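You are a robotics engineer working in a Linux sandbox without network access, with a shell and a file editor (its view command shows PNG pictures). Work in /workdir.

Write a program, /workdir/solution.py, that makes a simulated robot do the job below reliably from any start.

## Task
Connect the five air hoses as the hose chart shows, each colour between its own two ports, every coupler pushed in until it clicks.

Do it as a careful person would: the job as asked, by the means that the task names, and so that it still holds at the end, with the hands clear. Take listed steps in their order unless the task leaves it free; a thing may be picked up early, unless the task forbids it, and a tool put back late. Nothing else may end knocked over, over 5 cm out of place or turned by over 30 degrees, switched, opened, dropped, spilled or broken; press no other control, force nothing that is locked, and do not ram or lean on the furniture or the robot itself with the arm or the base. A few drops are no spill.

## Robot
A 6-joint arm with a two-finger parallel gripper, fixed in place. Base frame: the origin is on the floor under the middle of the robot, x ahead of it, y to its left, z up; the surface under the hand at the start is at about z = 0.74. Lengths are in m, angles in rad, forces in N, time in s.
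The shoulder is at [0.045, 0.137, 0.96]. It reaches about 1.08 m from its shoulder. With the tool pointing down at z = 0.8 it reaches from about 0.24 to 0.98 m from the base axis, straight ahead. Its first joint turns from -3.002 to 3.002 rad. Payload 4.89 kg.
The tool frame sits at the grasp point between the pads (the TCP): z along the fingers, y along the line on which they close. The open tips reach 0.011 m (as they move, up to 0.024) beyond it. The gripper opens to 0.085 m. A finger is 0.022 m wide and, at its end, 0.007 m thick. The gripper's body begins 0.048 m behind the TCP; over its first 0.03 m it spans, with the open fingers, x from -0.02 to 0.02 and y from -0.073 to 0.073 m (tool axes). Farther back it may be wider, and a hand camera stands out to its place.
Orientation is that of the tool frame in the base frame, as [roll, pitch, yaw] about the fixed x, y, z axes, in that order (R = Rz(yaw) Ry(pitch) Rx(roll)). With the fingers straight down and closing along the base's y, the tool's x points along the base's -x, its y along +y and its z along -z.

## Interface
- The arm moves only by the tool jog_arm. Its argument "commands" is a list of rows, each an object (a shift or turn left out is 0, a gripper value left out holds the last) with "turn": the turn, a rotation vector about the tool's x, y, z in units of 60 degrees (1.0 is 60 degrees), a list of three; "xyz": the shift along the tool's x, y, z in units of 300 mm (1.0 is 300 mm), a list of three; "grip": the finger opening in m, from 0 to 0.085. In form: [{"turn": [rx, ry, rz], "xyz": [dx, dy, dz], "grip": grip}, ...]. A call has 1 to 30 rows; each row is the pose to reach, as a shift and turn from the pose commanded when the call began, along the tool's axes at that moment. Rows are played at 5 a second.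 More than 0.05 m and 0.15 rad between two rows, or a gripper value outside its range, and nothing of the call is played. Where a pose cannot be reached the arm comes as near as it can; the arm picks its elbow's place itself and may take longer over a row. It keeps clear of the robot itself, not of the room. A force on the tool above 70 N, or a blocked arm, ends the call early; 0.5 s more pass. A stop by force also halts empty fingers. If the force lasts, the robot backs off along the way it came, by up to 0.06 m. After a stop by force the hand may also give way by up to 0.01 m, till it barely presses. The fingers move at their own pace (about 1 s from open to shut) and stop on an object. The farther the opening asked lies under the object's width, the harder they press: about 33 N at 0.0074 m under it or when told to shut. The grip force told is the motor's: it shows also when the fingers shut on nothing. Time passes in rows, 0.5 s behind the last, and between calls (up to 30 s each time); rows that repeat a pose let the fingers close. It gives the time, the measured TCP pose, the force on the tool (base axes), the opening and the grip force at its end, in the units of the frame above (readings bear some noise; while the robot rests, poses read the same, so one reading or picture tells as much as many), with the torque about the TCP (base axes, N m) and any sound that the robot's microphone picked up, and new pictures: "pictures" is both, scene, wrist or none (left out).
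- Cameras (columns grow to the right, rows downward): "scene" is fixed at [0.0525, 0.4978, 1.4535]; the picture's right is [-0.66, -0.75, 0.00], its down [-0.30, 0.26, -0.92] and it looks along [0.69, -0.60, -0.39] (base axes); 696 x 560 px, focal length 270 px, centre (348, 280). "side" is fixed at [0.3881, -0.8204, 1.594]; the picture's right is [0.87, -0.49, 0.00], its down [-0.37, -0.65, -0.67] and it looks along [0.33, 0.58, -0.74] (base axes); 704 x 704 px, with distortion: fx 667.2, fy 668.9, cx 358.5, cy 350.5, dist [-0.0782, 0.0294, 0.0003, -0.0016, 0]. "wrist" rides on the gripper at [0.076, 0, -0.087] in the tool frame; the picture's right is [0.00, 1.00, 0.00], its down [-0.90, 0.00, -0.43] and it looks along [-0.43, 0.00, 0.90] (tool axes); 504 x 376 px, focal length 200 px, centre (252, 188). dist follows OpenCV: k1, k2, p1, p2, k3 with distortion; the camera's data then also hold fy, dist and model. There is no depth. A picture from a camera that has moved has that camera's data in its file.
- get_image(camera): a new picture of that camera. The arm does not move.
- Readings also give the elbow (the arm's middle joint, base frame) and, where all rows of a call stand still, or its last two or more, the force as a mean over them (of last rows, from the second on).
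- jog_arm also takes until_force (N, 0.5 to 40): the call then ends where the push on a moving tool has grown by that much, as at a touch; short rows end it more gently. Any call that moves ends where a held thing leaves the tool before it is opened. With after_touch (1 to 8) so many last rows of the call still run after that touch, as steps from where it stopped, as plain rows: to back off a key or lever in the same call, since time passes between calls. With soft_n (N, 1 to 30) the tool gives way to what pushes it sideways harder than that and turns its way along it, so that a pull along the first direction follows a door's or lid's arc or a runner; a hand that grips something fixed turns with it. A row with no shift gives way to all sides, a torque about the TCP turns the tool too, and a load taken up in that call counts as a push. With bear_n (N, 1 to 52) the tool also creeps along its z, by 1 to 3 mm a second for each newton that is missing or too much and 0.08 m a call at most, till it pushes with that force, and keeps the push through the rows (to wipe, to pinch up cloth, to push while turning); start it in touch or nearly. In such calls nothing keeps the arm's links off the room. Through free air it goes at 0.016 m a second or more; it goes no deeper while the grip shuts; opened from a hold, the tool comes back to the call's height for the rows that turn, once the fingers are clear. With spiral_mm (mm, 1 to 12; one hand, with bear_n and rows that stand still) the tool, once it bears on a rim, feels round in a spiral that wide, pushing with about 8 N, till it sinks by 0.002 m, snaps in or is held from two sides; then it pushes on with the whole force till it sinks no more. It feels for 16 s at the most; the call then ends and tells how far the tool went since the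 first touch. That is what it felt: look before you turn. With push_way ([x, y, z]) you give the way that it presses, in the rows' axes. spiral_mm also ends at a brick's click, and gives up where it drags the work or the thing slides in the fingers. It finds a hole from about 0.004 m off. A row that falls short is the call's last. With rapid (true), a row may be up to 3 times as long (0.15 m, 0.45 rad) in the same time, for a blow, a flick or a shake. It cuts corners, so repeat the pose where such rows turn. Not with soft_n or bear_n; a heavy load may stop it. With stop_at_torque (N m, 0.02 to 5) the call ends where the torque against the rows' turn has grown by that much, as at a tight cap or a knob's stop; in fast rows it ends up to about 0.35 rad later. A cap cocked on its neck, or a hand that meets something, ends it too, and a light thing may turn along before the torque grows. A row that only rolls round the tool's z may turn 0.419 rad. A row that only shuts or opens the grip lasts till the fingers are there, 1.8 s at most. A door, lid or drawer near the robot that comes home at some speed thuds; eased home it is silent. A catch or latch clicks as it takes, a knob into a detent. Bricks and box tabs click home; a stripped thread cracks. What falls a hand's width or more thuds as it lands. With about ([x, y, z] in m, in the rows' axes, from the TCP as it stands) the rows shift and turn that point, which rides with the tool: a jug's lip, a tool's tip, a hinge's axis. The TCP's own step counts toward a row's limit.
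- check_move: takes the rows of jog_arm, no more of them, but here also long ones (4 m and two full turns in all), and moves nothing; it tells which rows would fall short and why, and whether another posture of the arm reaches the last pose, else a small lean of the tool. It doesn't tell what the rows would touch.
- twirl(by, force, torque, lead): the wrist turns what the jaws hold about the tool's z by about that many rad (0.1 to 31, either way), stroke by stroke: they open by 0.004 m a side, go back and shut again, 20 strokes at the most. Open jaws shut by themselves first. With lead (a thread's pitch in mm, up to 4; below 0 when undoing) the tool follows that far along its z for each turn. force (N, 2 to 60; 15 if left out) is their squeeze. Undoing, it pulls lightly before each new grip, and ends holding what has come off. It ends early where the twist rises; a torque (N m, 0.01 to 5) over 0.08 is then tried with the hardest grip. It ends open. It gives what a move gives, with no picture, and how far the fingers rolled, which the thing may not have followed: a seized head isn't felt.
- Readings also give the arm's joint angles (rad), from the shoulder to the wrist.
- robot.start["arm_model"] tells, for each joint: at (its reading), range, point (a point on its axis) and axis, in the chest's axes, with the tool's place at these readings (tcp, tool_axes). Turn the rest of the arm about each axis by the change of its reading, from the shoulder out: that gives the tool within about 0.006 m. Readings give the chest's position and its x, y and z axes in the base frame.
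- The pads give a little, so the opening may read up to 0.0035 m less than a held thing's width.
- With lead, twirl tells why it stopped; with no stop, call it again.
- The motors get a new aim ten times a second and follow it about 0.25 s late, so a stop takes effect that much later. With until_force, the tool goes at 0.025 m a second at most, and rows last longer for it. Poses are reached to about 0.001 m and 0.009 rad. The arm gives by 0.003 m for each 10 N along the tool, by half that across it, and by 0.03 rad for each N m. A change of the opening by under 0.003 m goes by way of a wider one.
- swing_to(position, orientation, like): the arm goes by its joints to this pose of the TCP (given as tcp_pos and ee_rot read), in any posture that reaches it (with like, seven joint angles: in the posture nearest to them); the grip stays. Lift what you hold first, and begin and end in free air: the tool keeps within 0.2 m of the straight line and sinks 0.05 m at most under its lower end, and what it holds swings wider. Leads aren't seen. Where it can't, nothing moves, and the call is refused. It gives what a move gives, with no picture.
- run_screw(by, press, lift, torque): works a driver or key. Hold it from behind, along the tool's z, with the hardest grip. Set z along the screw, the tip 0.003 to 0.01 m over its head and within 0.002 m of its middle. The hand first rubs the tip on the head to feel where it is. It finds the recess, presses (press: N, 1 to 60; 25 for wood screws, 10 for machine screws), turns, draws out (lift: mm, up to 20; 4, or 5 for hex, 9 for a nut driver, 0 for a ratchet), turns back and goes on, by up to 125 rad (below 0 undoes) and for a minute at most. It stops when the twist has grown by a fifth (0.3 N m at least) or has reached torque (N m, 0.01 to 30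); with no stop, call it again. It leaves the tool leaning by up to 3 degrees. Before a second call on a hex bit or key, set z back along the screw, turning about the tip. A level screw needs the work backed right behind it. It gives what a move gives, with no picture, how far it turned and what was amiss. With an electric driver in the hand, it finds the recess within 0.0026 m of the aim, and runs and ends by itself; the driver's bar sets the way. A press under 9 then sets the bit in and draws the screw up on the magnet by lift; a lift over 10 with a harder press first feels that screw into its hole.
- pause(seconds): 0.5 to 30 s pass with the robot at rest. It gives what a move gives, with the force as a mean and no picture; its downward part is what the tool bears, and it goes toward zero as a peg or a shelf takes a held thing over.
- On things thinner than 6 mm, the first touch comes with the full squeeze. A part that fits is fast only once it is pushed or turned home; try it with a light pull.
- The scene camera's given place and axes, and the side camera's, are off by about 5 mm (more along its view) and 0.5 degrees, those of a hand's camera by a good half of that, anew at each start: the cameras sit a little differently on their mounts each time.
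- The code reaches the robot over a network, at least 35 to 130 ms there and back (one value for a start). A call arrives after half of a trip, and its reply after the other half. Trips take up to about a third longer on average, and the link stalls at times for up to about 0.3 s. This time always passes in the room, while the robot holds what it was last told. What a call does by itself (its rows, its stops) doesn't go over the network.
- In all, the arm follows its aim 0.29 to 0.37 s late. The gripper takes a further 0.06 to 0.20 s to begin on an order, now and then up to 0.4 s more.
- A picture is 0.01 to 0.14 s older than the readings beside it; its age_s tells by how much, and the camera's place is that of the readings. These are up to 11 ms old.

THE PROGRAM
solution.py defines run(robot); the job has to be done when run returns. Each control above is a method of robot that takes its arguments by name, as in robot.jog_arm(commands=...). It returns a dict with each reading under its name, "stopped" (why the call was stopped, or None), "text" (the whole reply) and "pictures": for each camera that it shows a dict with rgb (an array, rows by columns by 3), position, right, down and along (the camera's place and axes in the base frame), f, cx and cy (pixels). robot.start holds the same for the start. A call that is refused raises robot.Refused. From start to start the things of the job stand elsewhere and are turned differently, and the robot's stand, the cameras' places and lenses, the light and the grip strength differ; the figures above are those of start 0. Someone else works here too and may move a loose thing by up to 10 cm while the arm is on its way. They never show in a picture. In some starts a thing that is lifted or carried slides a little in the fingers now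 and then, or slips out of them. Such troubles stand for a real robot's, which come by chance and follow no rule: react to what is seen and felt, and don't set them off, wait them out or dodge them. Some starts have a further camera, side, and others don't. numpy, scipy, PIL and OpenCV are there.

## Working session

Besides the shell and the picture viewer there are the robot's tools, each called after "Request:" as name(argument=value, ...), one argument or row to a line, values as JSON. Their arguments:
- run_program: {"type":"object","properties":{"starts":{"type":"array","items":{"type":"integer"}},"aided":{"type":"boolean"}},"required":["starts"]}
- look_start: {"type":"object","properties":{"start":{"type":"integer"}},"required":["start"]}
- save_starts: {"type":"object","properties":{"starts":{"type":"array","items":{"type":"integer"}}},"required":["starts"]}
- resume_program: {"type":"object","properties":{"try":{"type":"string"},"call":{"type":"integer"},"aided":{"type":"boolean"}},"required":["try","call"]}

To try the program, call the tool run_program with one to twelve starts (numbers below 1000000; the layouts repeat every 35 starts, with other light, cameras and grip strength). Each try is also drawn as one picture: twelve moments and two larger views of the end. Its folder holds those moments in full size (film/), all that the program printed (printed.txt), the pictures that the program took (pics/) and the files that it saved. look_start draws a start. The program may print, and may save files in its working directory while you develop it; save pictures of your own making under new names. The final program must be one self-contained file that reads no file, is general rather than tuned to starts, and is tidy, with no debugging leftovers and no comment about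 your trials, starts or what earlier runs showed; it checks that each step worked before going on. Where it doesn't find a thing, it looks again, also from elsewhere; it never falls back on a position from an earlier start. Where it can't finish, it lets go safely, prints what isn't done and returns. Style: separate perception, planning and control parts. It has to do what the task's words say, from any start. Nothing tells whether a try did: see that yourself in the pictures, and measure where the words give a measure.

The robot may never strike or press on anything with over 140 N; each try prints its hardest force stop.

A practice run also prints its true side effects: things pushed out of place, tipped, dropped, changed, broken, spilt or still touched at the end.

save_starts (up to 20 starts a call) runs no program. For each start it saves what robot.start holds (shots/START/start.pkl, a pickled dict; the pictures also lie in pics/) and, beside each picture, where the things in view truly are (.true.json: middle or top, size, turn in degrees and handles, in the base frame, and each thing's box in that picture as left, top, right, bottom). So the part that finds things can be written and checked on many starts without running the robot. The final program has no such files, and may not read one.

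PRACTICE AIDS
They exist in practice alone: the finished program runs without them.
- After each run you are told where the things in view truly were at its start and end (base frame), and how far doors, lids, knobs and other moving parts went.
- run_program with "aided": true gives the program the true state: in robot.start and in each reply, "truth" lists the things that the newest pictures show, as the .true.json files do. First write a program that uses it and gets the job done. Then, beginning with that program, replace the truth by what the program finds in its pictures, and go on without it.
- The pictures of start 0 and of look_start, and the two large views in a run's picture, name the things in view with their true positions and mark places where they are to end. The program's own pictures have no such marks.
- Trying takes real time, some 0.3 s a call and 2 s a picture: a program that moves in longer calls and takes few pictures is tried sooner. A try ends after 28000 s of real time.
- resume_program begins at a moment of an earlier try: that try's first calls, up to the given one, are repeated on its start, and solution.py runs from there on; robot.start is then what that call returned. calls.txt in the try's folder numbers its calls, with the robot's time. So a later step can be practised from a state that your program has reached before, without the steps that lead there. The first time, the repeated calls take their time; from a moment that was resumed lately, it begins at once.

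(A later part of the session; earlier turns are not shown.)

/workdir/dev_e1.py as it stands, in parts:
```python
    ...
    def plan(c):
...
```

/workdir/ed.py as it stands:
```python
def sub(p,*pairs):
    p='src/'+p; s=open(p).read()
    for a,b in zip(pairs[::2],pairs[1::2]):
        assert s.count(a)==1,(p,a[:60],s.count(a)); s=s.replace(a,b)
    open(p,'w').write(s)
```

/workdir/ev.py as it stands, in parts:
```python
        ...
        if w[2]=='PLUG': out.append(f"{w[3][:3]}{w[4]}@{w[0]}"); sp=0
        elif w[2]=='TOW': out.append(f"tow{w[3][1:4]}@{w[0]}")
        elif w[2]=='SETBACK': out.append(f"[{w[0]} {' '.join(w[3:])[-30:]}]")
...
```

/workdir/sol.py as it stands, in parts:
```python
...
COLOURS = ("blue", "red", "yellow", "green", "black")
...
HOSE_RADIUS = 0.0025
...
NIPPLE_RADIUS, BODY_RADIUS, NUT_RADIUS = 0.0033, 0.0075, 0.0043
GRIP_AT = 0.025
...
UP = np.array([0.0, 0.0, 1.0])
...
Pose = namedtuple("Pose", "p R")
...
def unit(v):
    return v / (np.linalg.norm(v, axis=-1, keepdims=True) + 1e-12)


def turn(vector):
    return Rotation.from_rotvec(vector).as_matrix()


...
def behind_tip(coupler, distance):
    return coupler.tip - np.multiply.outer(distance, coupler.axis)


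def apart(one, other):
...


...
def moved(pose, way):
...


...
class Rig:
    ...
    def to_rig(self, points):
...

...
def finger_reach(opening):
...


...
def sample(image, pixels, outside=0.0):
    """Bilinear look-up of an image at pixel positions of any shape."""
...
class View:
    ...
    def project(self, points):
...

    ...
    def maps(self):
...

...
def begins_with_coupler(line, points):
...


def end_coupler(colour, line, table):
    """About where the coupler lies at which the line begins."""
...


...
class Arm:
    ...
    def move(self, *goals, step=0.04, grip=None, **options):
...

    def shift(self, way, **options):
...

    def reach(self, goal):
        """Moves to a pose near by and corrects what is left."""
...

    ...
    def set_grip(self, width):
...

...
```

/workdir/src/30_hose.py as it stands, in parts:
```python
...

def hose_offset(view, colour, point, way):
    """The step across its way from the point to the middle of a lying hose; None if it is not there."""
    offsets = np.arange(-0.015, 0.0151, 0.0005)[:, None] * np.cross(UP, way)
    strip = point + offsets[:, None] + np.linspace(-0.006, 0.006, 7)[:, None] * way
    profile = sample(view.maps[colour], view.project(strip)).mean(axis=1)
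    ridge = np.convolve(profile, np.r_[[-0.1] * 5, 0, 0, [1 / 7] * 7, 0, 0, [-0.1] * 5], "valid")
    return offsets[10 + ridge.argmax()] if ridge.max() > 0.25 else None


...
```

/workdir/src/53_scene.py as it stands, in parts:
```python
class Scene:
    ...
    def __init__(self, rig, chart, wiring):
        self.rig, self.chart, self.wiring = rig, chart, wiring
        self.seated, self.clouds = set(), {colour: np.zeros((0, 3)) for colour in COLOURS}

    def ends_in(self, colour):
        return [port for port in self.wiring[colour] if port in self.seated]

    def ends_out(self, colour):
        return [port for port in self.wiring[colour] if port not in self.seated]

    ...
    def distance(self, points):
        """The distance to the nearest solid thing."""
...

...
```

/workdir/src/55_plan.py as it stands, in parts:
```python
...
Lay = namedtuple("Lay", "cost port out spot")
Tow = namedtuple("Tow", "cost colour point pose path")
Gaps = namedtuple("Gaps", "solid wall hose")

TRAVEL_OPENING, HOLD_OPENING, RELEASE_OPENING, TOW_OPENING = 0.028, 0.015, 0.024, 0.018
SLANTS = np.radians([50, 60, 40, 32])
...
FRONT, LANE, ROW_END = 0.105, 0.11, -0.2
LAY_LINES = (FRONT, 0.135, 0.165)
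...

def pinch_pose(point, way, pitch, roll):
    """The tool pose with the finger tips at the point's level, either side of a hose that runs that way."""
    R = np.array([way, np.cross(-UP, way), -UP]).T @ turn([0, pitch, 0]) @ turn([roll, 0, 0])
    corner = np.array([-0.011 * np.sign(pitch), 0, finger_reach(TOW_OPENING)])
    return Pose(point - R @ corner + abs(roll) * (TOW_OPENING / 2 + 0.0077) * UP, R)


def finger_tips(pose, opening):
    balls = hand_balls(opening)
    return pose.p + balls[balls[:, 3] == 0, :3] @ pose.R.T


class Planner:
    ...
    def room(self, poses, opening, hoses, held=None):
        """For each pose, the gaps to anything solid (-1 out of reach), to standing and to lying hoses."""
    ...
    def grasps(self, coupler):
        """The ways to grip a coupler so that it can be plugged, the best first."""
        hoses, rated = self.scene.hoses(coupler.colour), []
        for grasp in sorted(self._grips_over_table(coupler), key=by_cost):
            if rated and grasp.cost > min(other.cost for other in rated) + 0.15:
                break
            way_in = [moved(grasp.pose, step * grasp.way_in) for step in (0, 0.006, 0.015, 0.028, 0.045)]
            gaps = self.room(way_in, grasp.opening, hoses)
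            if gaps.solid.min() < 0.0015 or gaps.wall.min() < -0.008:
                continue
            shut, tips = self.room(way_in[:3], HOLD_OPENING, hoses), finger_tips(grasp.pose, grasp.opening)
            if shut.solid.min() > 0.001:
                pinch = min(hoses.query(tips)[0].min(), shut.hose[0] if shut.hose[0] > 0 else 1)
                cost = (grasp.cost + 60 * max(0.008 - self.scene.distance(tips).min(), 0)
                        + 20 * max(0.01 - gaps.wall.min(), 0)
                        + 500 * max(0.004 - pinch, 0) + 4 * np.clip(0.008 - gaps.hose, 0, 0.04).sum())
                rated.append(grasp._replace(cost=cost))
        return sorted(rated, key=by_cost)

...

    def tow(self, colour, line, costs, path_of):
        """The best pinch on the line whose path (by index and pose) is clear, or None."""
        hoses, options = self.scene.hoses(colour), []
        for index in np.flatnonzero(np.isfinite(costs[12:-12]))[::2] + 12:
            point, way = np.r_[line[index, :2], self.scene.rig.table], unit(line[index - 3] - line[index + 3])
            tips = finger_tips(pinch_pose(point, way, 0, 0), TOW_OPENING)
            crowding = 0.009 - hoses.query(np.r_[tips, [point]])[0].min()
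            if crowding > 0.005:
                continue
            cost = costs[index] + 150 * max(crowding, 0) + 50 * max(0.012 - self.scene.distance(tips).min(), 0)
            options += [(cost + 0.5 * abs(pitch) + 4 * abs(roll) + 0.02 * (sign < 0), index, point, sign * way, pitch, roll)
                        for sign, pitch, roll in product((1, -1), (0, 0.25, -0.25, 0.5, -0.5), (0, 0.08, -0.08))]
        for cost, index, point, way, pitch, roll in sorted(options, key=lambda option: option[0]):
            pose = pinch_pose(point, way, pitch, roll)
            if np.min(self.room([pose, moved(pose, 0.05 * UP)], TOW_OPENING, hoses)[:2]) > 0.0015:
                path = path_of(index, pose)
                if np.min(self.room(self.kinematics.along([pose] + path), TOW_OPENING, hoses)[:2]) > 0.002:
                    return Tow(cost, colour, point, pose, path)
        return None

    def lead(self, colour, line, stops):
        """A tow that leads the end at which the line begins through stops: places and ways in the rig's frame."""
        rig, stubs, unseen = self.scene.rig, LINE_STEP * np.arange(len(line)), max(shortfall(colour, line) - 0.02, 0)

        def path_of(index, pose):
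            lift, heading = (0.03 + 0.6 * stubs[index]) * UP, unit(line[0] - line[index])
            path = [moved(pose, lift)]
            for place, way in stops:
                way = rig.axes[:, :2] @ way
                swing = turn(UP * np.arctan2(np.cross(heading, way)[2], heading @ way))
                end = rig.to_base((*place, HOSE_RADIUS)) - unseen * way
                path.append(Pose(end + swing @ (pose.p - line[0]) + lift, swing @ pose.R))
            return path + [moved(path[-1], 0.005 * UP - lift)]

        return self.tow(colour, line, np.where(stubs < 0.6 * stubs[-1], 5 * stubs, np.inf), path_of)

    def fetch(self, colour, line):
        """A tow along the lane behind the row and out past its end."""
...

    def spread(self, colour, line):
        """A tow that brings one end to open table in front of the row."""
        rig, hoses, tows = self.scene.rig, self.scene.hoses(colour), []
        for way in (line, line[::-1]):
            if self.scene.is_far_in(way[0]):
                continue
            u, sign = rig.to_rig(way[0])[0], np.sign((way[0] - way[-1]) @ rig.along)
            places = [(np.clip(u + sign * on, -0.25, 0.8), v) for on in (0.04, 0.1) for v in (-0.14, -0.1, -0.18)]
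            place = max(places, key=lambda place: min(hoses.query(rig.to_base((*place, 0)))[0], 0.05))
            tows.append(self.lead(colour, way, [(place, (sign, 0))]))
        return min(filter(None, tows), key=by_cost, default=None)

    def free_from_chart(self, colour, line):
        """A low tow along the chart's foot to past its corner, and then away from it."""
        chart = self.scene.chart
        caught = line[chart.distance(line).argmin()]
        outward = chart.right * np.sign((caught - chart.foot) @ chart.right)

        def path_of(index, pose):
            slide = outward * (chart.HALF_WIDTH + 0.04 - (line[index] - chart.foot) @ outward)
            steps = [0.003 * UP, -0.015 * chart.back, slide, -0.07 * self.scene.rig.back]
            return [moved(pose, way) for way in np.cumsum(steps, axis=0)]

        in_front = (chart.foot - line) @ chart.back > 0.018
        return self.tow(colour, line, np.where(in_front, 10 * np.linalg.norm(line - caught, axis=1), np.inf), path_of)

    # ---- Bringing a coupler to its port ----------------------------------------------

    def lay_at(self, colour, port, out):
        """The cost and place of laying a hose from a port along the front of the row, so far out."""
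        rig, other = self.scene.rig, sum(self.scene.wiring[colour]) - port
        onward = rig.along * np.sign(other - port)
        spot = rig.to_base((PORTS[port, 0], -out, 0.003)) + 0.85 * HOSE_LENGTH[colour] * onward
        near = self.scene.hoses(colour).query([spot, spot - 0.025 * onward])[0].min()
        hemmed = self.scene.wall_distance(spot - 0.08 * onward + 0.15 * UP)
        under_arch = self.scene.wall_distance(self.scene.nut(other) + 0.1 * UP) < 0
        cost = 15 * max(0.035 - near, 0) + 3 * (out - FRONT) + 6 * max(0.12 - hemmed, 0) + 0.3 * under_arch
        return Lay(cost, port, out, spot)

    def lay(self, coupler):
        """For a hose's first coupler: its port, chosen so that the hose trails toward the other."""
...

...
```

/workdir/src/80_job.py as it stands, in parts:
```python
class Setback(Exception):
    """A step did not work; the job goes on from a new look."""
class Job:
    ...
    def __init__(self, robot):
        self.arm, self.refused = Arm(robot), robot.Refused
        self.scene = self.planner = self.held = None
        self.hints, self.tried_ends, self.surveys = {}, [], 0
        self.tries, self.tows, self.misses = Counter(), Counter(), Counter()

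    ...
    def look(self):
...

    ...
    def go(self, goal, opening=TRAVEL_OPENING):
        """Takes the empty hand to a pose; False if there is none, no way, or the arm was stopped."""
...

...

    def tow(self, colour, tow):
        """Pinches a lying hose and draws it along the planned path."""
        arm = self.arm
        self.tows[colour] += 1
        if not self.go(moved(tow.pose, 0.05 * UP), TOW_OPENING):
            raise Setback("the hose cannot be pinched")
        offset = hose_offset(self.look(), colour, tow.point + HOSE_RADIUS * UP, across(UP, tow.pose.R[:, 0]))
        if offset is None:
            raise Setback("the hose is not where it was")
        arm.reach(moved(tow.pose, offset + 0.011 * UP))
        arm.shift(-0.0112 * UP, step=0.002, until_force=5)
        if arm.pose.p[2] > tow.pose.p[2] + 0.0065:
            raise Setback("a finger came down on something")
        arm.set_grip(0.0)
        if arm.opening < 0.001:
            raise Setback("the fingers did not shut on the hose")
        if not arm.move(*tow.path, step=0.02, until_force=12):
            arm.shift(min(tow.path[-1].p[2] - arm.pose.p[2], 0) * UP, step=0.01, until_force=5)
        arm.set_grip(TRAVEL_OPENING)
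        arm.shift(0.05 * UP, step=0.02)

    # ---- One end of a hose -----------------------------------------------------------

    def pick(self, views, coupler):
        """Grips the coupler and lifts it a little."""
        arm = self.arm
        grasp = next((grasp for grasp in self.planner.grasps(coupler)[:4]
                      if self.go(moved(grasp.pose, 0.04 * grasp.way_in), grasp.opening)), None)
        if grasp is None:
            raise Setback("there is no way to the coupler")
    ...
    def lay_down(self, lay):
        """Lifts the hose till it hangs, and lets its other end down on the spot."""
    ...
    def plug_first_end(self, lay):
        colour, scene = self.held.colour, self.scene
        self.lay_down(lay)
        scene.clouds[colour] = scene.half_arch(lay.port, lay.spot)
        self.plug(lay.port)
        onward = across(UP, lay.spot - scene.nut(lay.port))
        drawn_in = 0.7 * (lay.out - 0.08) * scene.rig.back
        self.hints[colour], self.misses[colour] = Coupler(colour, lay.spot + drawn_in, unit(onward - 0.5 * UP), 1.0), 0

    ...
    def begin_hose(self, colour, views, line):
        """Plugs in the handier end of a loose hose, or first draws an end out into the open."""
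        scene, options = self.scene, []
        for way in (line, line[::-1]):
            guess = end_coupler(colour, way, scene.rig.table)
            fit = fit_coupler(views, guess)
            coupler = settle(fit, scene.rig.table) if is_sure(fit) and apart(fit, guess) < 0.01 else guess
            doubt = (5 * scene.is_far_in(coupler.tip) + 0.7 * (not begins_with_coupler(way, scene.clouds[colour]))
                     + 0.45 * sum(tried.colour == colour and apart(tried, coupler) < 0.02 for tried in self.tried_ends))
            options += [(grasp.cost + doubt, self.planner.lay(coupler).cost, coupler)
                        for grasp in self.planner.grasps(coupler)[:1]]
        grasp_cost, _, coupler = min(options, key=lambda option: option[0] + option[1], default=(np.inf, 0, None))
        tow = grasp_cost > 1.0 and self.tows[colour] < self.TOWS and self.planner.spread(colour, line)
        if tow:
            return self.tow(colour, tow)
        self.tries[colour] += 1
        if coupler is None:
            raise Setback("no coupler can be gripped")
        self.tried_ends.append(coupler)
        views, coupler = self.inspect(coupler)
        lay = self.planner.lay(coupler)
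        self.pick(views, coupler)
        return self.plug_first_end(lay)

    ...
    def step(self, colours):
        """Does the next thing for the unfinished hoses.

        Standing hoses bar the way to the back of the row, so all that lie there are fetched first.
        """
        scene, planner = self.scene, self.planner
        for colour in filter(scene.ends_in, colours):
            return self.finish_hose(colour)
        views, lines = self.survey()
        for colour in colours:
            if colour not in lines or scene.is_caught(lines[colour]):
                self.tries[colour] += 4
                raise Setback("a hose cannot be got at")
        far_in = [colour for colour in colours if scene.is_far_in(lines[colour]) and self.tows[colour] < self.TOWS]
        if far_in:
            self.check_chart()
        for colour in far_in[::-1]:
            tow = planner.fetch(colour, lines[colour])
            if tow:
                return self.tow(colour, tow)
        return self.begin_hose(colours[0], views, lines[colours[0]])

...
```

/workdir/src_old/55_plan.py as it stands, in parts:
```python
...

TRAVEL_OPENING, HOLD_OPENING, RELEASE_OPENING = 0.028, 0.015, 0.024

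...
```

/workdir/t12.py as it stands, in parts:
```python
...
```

```bash
cd /workdir; python3 - <<'E'
from ed import sub
sub('53_scene.py','''        self.seated, self.clouds = set(), {colour: np.zeros((0, 3)) for colour in COLOURS}
''','''        self.seated, self.clouds = set(), {colour: np.zeros((0, 3)) for colour in COLOURS}
        self.tried = {colour: [] for colour in COLOURS}

    def times_tried(self, colour, place):
        """How often the hose has been gripped or laid down at that place before."""
        return sum(np.linalg.norm(place - other) < 0.02 for other in self.tried[colour])
''')
sub('30_hose.py','''def hose_offset(view, colour, point, way):
    """The step across its way from the point to the middle of a lying hose; None if it is not there."""
    offsets = np.arange(-0.015, 0.0151, 0.0005)[:, None] * np.cross(UP, way)
    strip = point + offsets[:, None] + np.linspace(-0.006, 0.006, 7)[:, None] * way
    profile = sample(view.maps[colour], view.project(strip)).mean(axis=1)
    ridge = np.convolve(profile, np.r_[[-0.1] * 5, 0, 0, [1 / 7] * 7, 0, 0, [-0.1] * 5], "valid")
    return offsets[10 + ridge.argmax()] if ridge.max() > 0.25 else None
''','''def hose_offset(view, colour, point, way, radius):
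    """The step across its way from the point to the middle of a lying hose or coupler; None if it is not there."""
    offsets = np.linspace(-0.01, 0.01, 41)[:, None] * np.cross(UP, way)
    line = point + offsets[:, None] + np.linspace(-0.006, 0.006, 7)[:, None] * way

    def colour_at(*sides):
        strips = line + np.multiply.outer(sides, np.cross(UP, way))[:, None, None]
        return sample(view.maps[colour], view.project(strips)).mean(axis=(0, 2))

    flanks = radius + np.array([0.0005, 0.0015, 0.0025])
    ridge = colour_at(*np.linspace(0.001 - radius, radius - 0.001, 9)) - colour_at(*flanks, *-flanks)
    return offsets[ridge.argmax()] if ridge.max() > 0.25 else None
''')
s=open('src/55_plan.py').read()
a=s.index('    def tow(self, colour, line'); b=s.index('    def lead(')
s=s[:a]+'''    def pinches(self, colour, line, costs):
        """The ways to pinch a hose by its leading coupler or further back, the best first, with their indices.

        A coupler is pinched by its upper half, so that the fingers stay above hoses beside it.
        """
        scene, hoses, options = self.scene, self.scene.hoses(colour), []
        coupler = end_coupler(colour, line, scene.rig.table)
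        places = [(index, line[index], unit(line[index - 3] - line[index + 3]), HOSE_RADIUS)
                  for index in range(12, len(line) - 12, 2)]
        if begins_with_coupler(line, scene.clouds[colour]):
            places.append((4, behind_tip(coupler, GRIP_AT), coupler.axis, BODY_RADIUS))
        for index, point, way, radius in places:
            tips = finger_tips(pinch_pose(point, way, radius), pinch_opening(radius))
            crowding = 0.009 - min(hoses.query(tips)[0].min(), hoses.query(line[index - 2:index + 3])[0].min() - 0.002)
            if crowding < 0.005 and costs[index] < np.inf:
                cost = (costs[index] + 120 * max(crowding, 0) + 50 * max(0.012 - scene.distance(tips).min(), 0)
                        + scene.times_tried(colour, point))
                options += [(cost + 0.5 * abs(pitch) + 4 * abs(roll) + 0.02 * (sign < 0), index, point, sign * way,
                             radius, pitch, roll)
                            for sign, pitch, roll in product((1, -1), (0, 0.25, -0.25, 0.5, -0.5), (0, 0.08, -0.08))]
        for cost, index, point, way, radius, pitch, roll in sorted(options, key=lambda option: option[0]):
            yield index, Tow(cost, colour, point, radius, pinch_pose(point, way, radius, pitch, roll), None)

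    def tow(self, colour, line, costs, path_of):
        """The best pinch on the line whose path (by index and pose) is clear, or None."""
        hoses = self.scene.hoses(colour)
        for index, tow in self.pinches(colour, line, costs):
            pose = tow.pose
            if np.min(self.room([pose, moved(pose, 0.05 * UP)], pinch_opening(tow.radius), hoses)[:2]) > 0.0015:
                path = path_of(index, pose)
                if np.min(self.room(self.kinematics.along([pose] + path), HOLD_OPENING, hoses)[:2]) > 0.002:
                    return tow._replace(path=path)
        return None

'''+s[b:]
a=s.index('def pinch_pose'); b=s.index('def finger_tips')
s=s[:a]+'''def pinch_opening(radius):
    return round(2 * radius + 0.013, 3)


def pinch_pose(point, way, radius, pitch=0.0, roll=0.0):
    """The tool pose with the finger tips either side of a lying hose or coupler that runs that way."""
    R = np.array([way, np.cross(-UP, way), -UP]).T @ turn([0, pitch, 0]) @ turn([roll, 0, 0])
    opening = pinch_opening(radius)
    corner = np.array([-0.011 * np.sign(pitch), 0, finger_reach(opening)])
    sink = radius if radius == HOSE_RADIUS else 0.0005 + 0.008 * abs(pitch)
    return Pose(point - R @ corner + (abs(roll) * (opening / 2 + 0.0077) - sink) * UP, R)


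'''+s[b:]
open('src/55_plan.py','w').write(s)
sub('55_plan.py','"cost colour point pose path"','"cost colour point radius pose path"',
'TRAVEL_OPENING, HOLD_OPENING, RELEASE_OPENING, TOW_OPENING = 0.028, 0.015, 0.024, 0.018','TRAVEL_OPENING, HOLD_OPENING, RELEASE_OPENING = 0.028, 0.015, 0.024',
'gaps.wall.min() < -0.008','gaps.wall.min() < -0.022',
'+ 20 * max(0.01 - gaps.wall.min(), 0)','+ 15 * max(0.01 - gaps.wall.min(), 0)',
'''0.6 * stubs[-1], 5 * stubs, np.inf), path_of)''','''0.6 * stubs[-1], 8 * stubs, np.inf), path_of)''',
'''            lift, heading = (0.03 + 0.6 * stubs[index]) * UP, unit(line[0] - line[index])
''','''            lift, heading = (0.025 + 0.75 * stubs[index]) * UP, unit(line[0] - line[max(index, 7)])
''',
'''    def spread(self, colour, line):''','''    def loosen(self, colour, line):
        """A short tow, by whatever part can be pinched, to the side that has more room."""
        hoses, back = self.scene.hoses(colour), self.scene.rig.back

        def room_at(way, point):
            return min(hoses.query(point + way)[0], self.scene.distance((point + way)[None])[0] - 0.02)

        def path_of(index, pose):
            way = max((step * back for step in (0.04, -0.04, 0.07)), key=lambda way: room_at(way, line[index]))
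            return [moved(pose, step) for step in (0.03 * UP, 0.03 * UP + way, 0.005 * UP + way)]

        along = self.scene.rig.to_rig(line)[:, 0]
        return self.tow(colour, line, 3 * (along - along.min()), path_of)

    def spread(self, colour, line):''',
'''        cost = 15 * max(0.035 - near, 0) + 3 * (out - FRONT) + 6 * max(0.12 - hemmed, 0) + 0.3 * under_arch
''','''        cost = (15 * max(0.035 - near, 0) + 3 * abs(out - LAY_LINES[int(other < port)]) + 6 * max(0.12 - hemmed, 0)
                + 0.3 * under_arch + 0.25 * self.scene.times_tried(colour, spot))
''')
s=open('src/55_plan.py').read(); a=s.index('    def free_from_chart'); b=s.index('    # ---- Bringing a coupler'); open('src/55_plan.py','w').write(s[:a]+s[b:])
s=open('src/80_job.py').read()
a=s.index('    def tow(self'); b=s.index('    # ---- One end of')
s=s[:a]+'''    def pinch(self, tow):
        """Shuts the fingers on a lying hose or its coupler, from above."""
        arm, colour = self.arm, tow.colour
        self.tows[colour] += 1
        self.scene.tried[colour].append(tow.point)
        if not self.go(moved(tow.pose, 0.05 * UP), pinch_opening(tow.radius)):
            raise Setback("the hose cannot be pinched")
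        offset = hose_offset(self.look(), colour, tow.point, unit(np.cross(UP, tow.pose.R[:, 1])), tow.radius)
        if offset is None:
            raise Setback("the hose is not where it was")
        arm.reach(moved(tow.pose, offset + 0.016 * UP))
        arm.shift(-0.0162 * UP, step=0.002, until_force=5)
        if arm.pose.p[2] > tow.pose.p[2] + 0.0065:
            raise Setback("a finger came down on something")
        arm.set_grip(0.0)
        if not -0.004 < arm.opening - 2 * tow.radius < 0.0028:
            raise Setback("the fingers did not shut on the hose alone")

    def tow(self, tow):
        """Draws a lying hose along the planned path; if it catches on something, it is set down there."""
        arm = self.arm
        self.pinch(tow)
        if not arm.move(*tow.path, step=0.02, until_force=12):
            arm.shift(min(tow.path[-1].p[2] - arm.pose.p[2], 0) * UP, step=0.01, until_force=5)
        arm.set_grip(TRAVEL_OPENING)
        arm.shift(0.05 * UP, step=0.02)

'''+s[b:]
open('src/80_job.py','w').write(s)
sub('80_job.py','self.hints, self.tried_ends, self.surveys = {}, [], 0','self.hints, self.surveys = {}, 0',
'''                     + 0.45 * sum(tried.colour == colour and apart(tried, coupler) < 0.02 for tried in self.tried_ends))''',
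'''                     + 0.45 * scene.times_tried(colour, coupler.tip))''',
'self.tried_ends.append(coupler)','scene.tried[colour].append(coupler.tip)',
'''        if tow:
            return self.tow(colour, tow)
        self.tries''','''        if tow:
            return self.tow(tow)
        self.tries''',
'''        self.lay_down(lay)
''','''        scene.tried[colour].append(lay.spot)
        self.lay_down(lay)
''',
'''        for colour in far_in[::-1]:
            tow = planner.fetch(colour, lines[colour])
            if tow:
                return self.tow(colour, tow)
''','''        for plan, colour in product((planner.fetch, planner.loosen), far_in[::-1]):
            tow = plan(colour, lines[colour])
            if tow:
                return self.tow(tow)
''')
E
sed -i 's/f.T({x.cost:.2f} /f'"'"'T({x.colour} {x.cost:.2f} r{x.radius} /' dev_run.py; grep -n "isinstance(x,Tow)" dev_run.py; sed -i 's/"tow{w\[3\]\[1:4\]}/"tow{w[3][3:6]}{w[5][-2]}/' ev.py
sed -i '/is_caught/d; s/sc.clouds=dict(e\[.cov.\])/sc.clouds={c:np.r_[e["cov"][c],e["lines"][c]] for c in COLOURS}/' t12.py; ./build.sh; python3 t12.py
```

```text
8:    if isinstance(x,Tow): return f'T({x.colour} {x.cost:.2f} r{x.radius} {_f(_R(x.point)*1e3)} z{x.pose.R[2,2]:.2f} to {_f(x.path[-1])})'
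105 y0.16/s25/l0 r0.16/s25/l0 b0.16/s25/l0 bl[0.2 9. ]0.16/s15/l0 gr[0. 0.]0.16/s15/l0 4s
107 y0.16/s30/l0 r0.16/s15/l0 b0.16/s25/l0 bl[0. 9.]0.16/s15/l0 gr[0.  0.7]0.16/s15/l0 4s
110 y0.16/s25/l0 r0.16/s20/l0 b0.16/s20/l0 bl[0. 0.]0.16/s15/l0 gr[0. 0.]0.16/s15/l0 2s
111 y0.16/s20/l0 r0.16/s20/l0 b0.16/s20/l0 bl[0. 0.]0.16/s15/l0 gr[0. 9.]0.16/s15/l0 4s
112 y0.16/s20/l0 r0.16/s20/l0 b0.16/s20/l0 bl[0. 9.]0.16/s15/l0 gr[0.  0.3]0.16/s15/l0 4s
115 y1.79/s105/l15 r0.16/s15/l0 b0.41/s25/l29 bl[0. 9.]0.16/s20/l0 gr[0. 9.]0.16/s15/l0 6s
117 y0.16/s20/l0 r0.16/s25/l0 b1.44/s180/l0 bl[0. 9.]0.16/s15/l0 gr[0.  0.6]0.16/s15/l0 6s
120 y0.16/s25/l0 r0.16/s15/l0 b0.16/s20/l0 bl[0. 0.]0.16/s15/l0 gr[0. 0.]0.16/s20/l0 2s
132 y0.16/s30/l0 r0.16/s20/l0 b1.52/s190/l0 bl[0.2 9. ]0.16/s25/l0 gr[0. 0.]0.16/s20/l0 5s
135 y0.16/s20/l0 r0.16/s15/l0 b0.48/s60/l0 bl[0.  0.6]0.16/s15/l0 gr[9 9]1.22/s120/l0 9s
136 y0.16/s25/l0 r0.16/s20/l0 b0.16/s15/l0 bl[0.6 9. ]0.49/s15/l5 gr[0. 0.]0.16/s15/l0 4s
138 y0.16/s20/l0 r0.16/s20/l0 b0.29/s20/l14 bl[0.  0.8]0.16/s20/l0 gr[0. 0.]0.16/s15/l0 3s
1 y0.16/s20/l0 r0.16/s15/l0 b0.16/s15/l0 bl[0.  0.3]0.16/s15/l0 gr[0. 0.]0.16/s15/l0 2s
11 y0.16/s20/l0 r0.16/s20/l0 b0.16/s20/l0 bl[0.  1.1]0.16/s15/l0 gr[0. 0.]0.16/s20/l0 2s
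13 y0.16/s20/l0 r0.16/s20/l0 b0.80/s105/l0 bl[0.  0.7]0.16/s15/l0 gr[0. 9.]0.16/s15/l0 2s
16 y0.16/s20/l0 r0.16/s20/l0 b0.16/s25/l0 bl[0.1 0.1]0.16/s15/l0 gr[0.  0.7]0.16/s20/l0 2s
3 y0.80/s60/l5 r0.16/s15/l0 b0.16/s20/l0 bl[0. 9.]0.16/s15/l0 gr[0. 0.]0.16/s20/l0 2s
4 y0.16/s25/l0 r0.16/s20/l0 b0.48/s60/l0 bl[0.9 0. ]0.41/s20/l29 gr[0. 0.]0.16/s20/l0 2s
8 y0.16/s25/l0 r0.16/s15/l0 b0.16/s20/l0 bl[0. 9.]0.16/s20/l0 gr[0. 0.]0.16/s15/l0 3s
9 y0.16/s25/l0 r0.16/s20/l0 b0.16/s20/l0 bl[0.  0.9]0.16/s15/l0 gr[0. 0.]0.16/s20/l0 3s
```

```bash
cd /workdir && ls && wc -l src/*.py
```

```text
boxes.py
build.sh
clouds.pkl
cr.py
ct.py
d1.py
d2.py
d3.py
dev_e1.py
dev_e2.py
dev_e3.py
dev_e4.py
dev_e5.py
dev_log.py
dev_run.py
dev_survey.py
dev_x1.py
dev_x2.py
dl.py
ed.py
ev.py
exp_lib.py
inks
lay.pkl
lay.py
lines.pkl
mo.py
mont.py
paths.pkl
pics
runs
sh.py
shots
show.py
sl.py
sol.py
solution.py
src
src_old
start0
surv.pkl
t.py
t10.py
t11.py
t12.py
t13.py
t14.py
t15.py
t16.py
t17.py
t18.py
t19.py
t2.py
t20.py
t21.py
t22.py
t23.py
t3.py
t4.py
t5.py
t6.py
t7.py
t8.py
t9.py
t_chart.py
t_find.py
t_rig.py
tr.py
v
xl.sh
  139 src/10_head.py
   26 src/15_hand.py
  183 src/20_view.py
   84 src/25_chart.py
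   84 src/28_trace.py
  235 src/30_hose.py
   77 src/50_kin.py
   65 src/53_scene.py
  375 src/55_plan.py
   92 src/70_arm.py
  398 src/80_job.py
 1758 total
```

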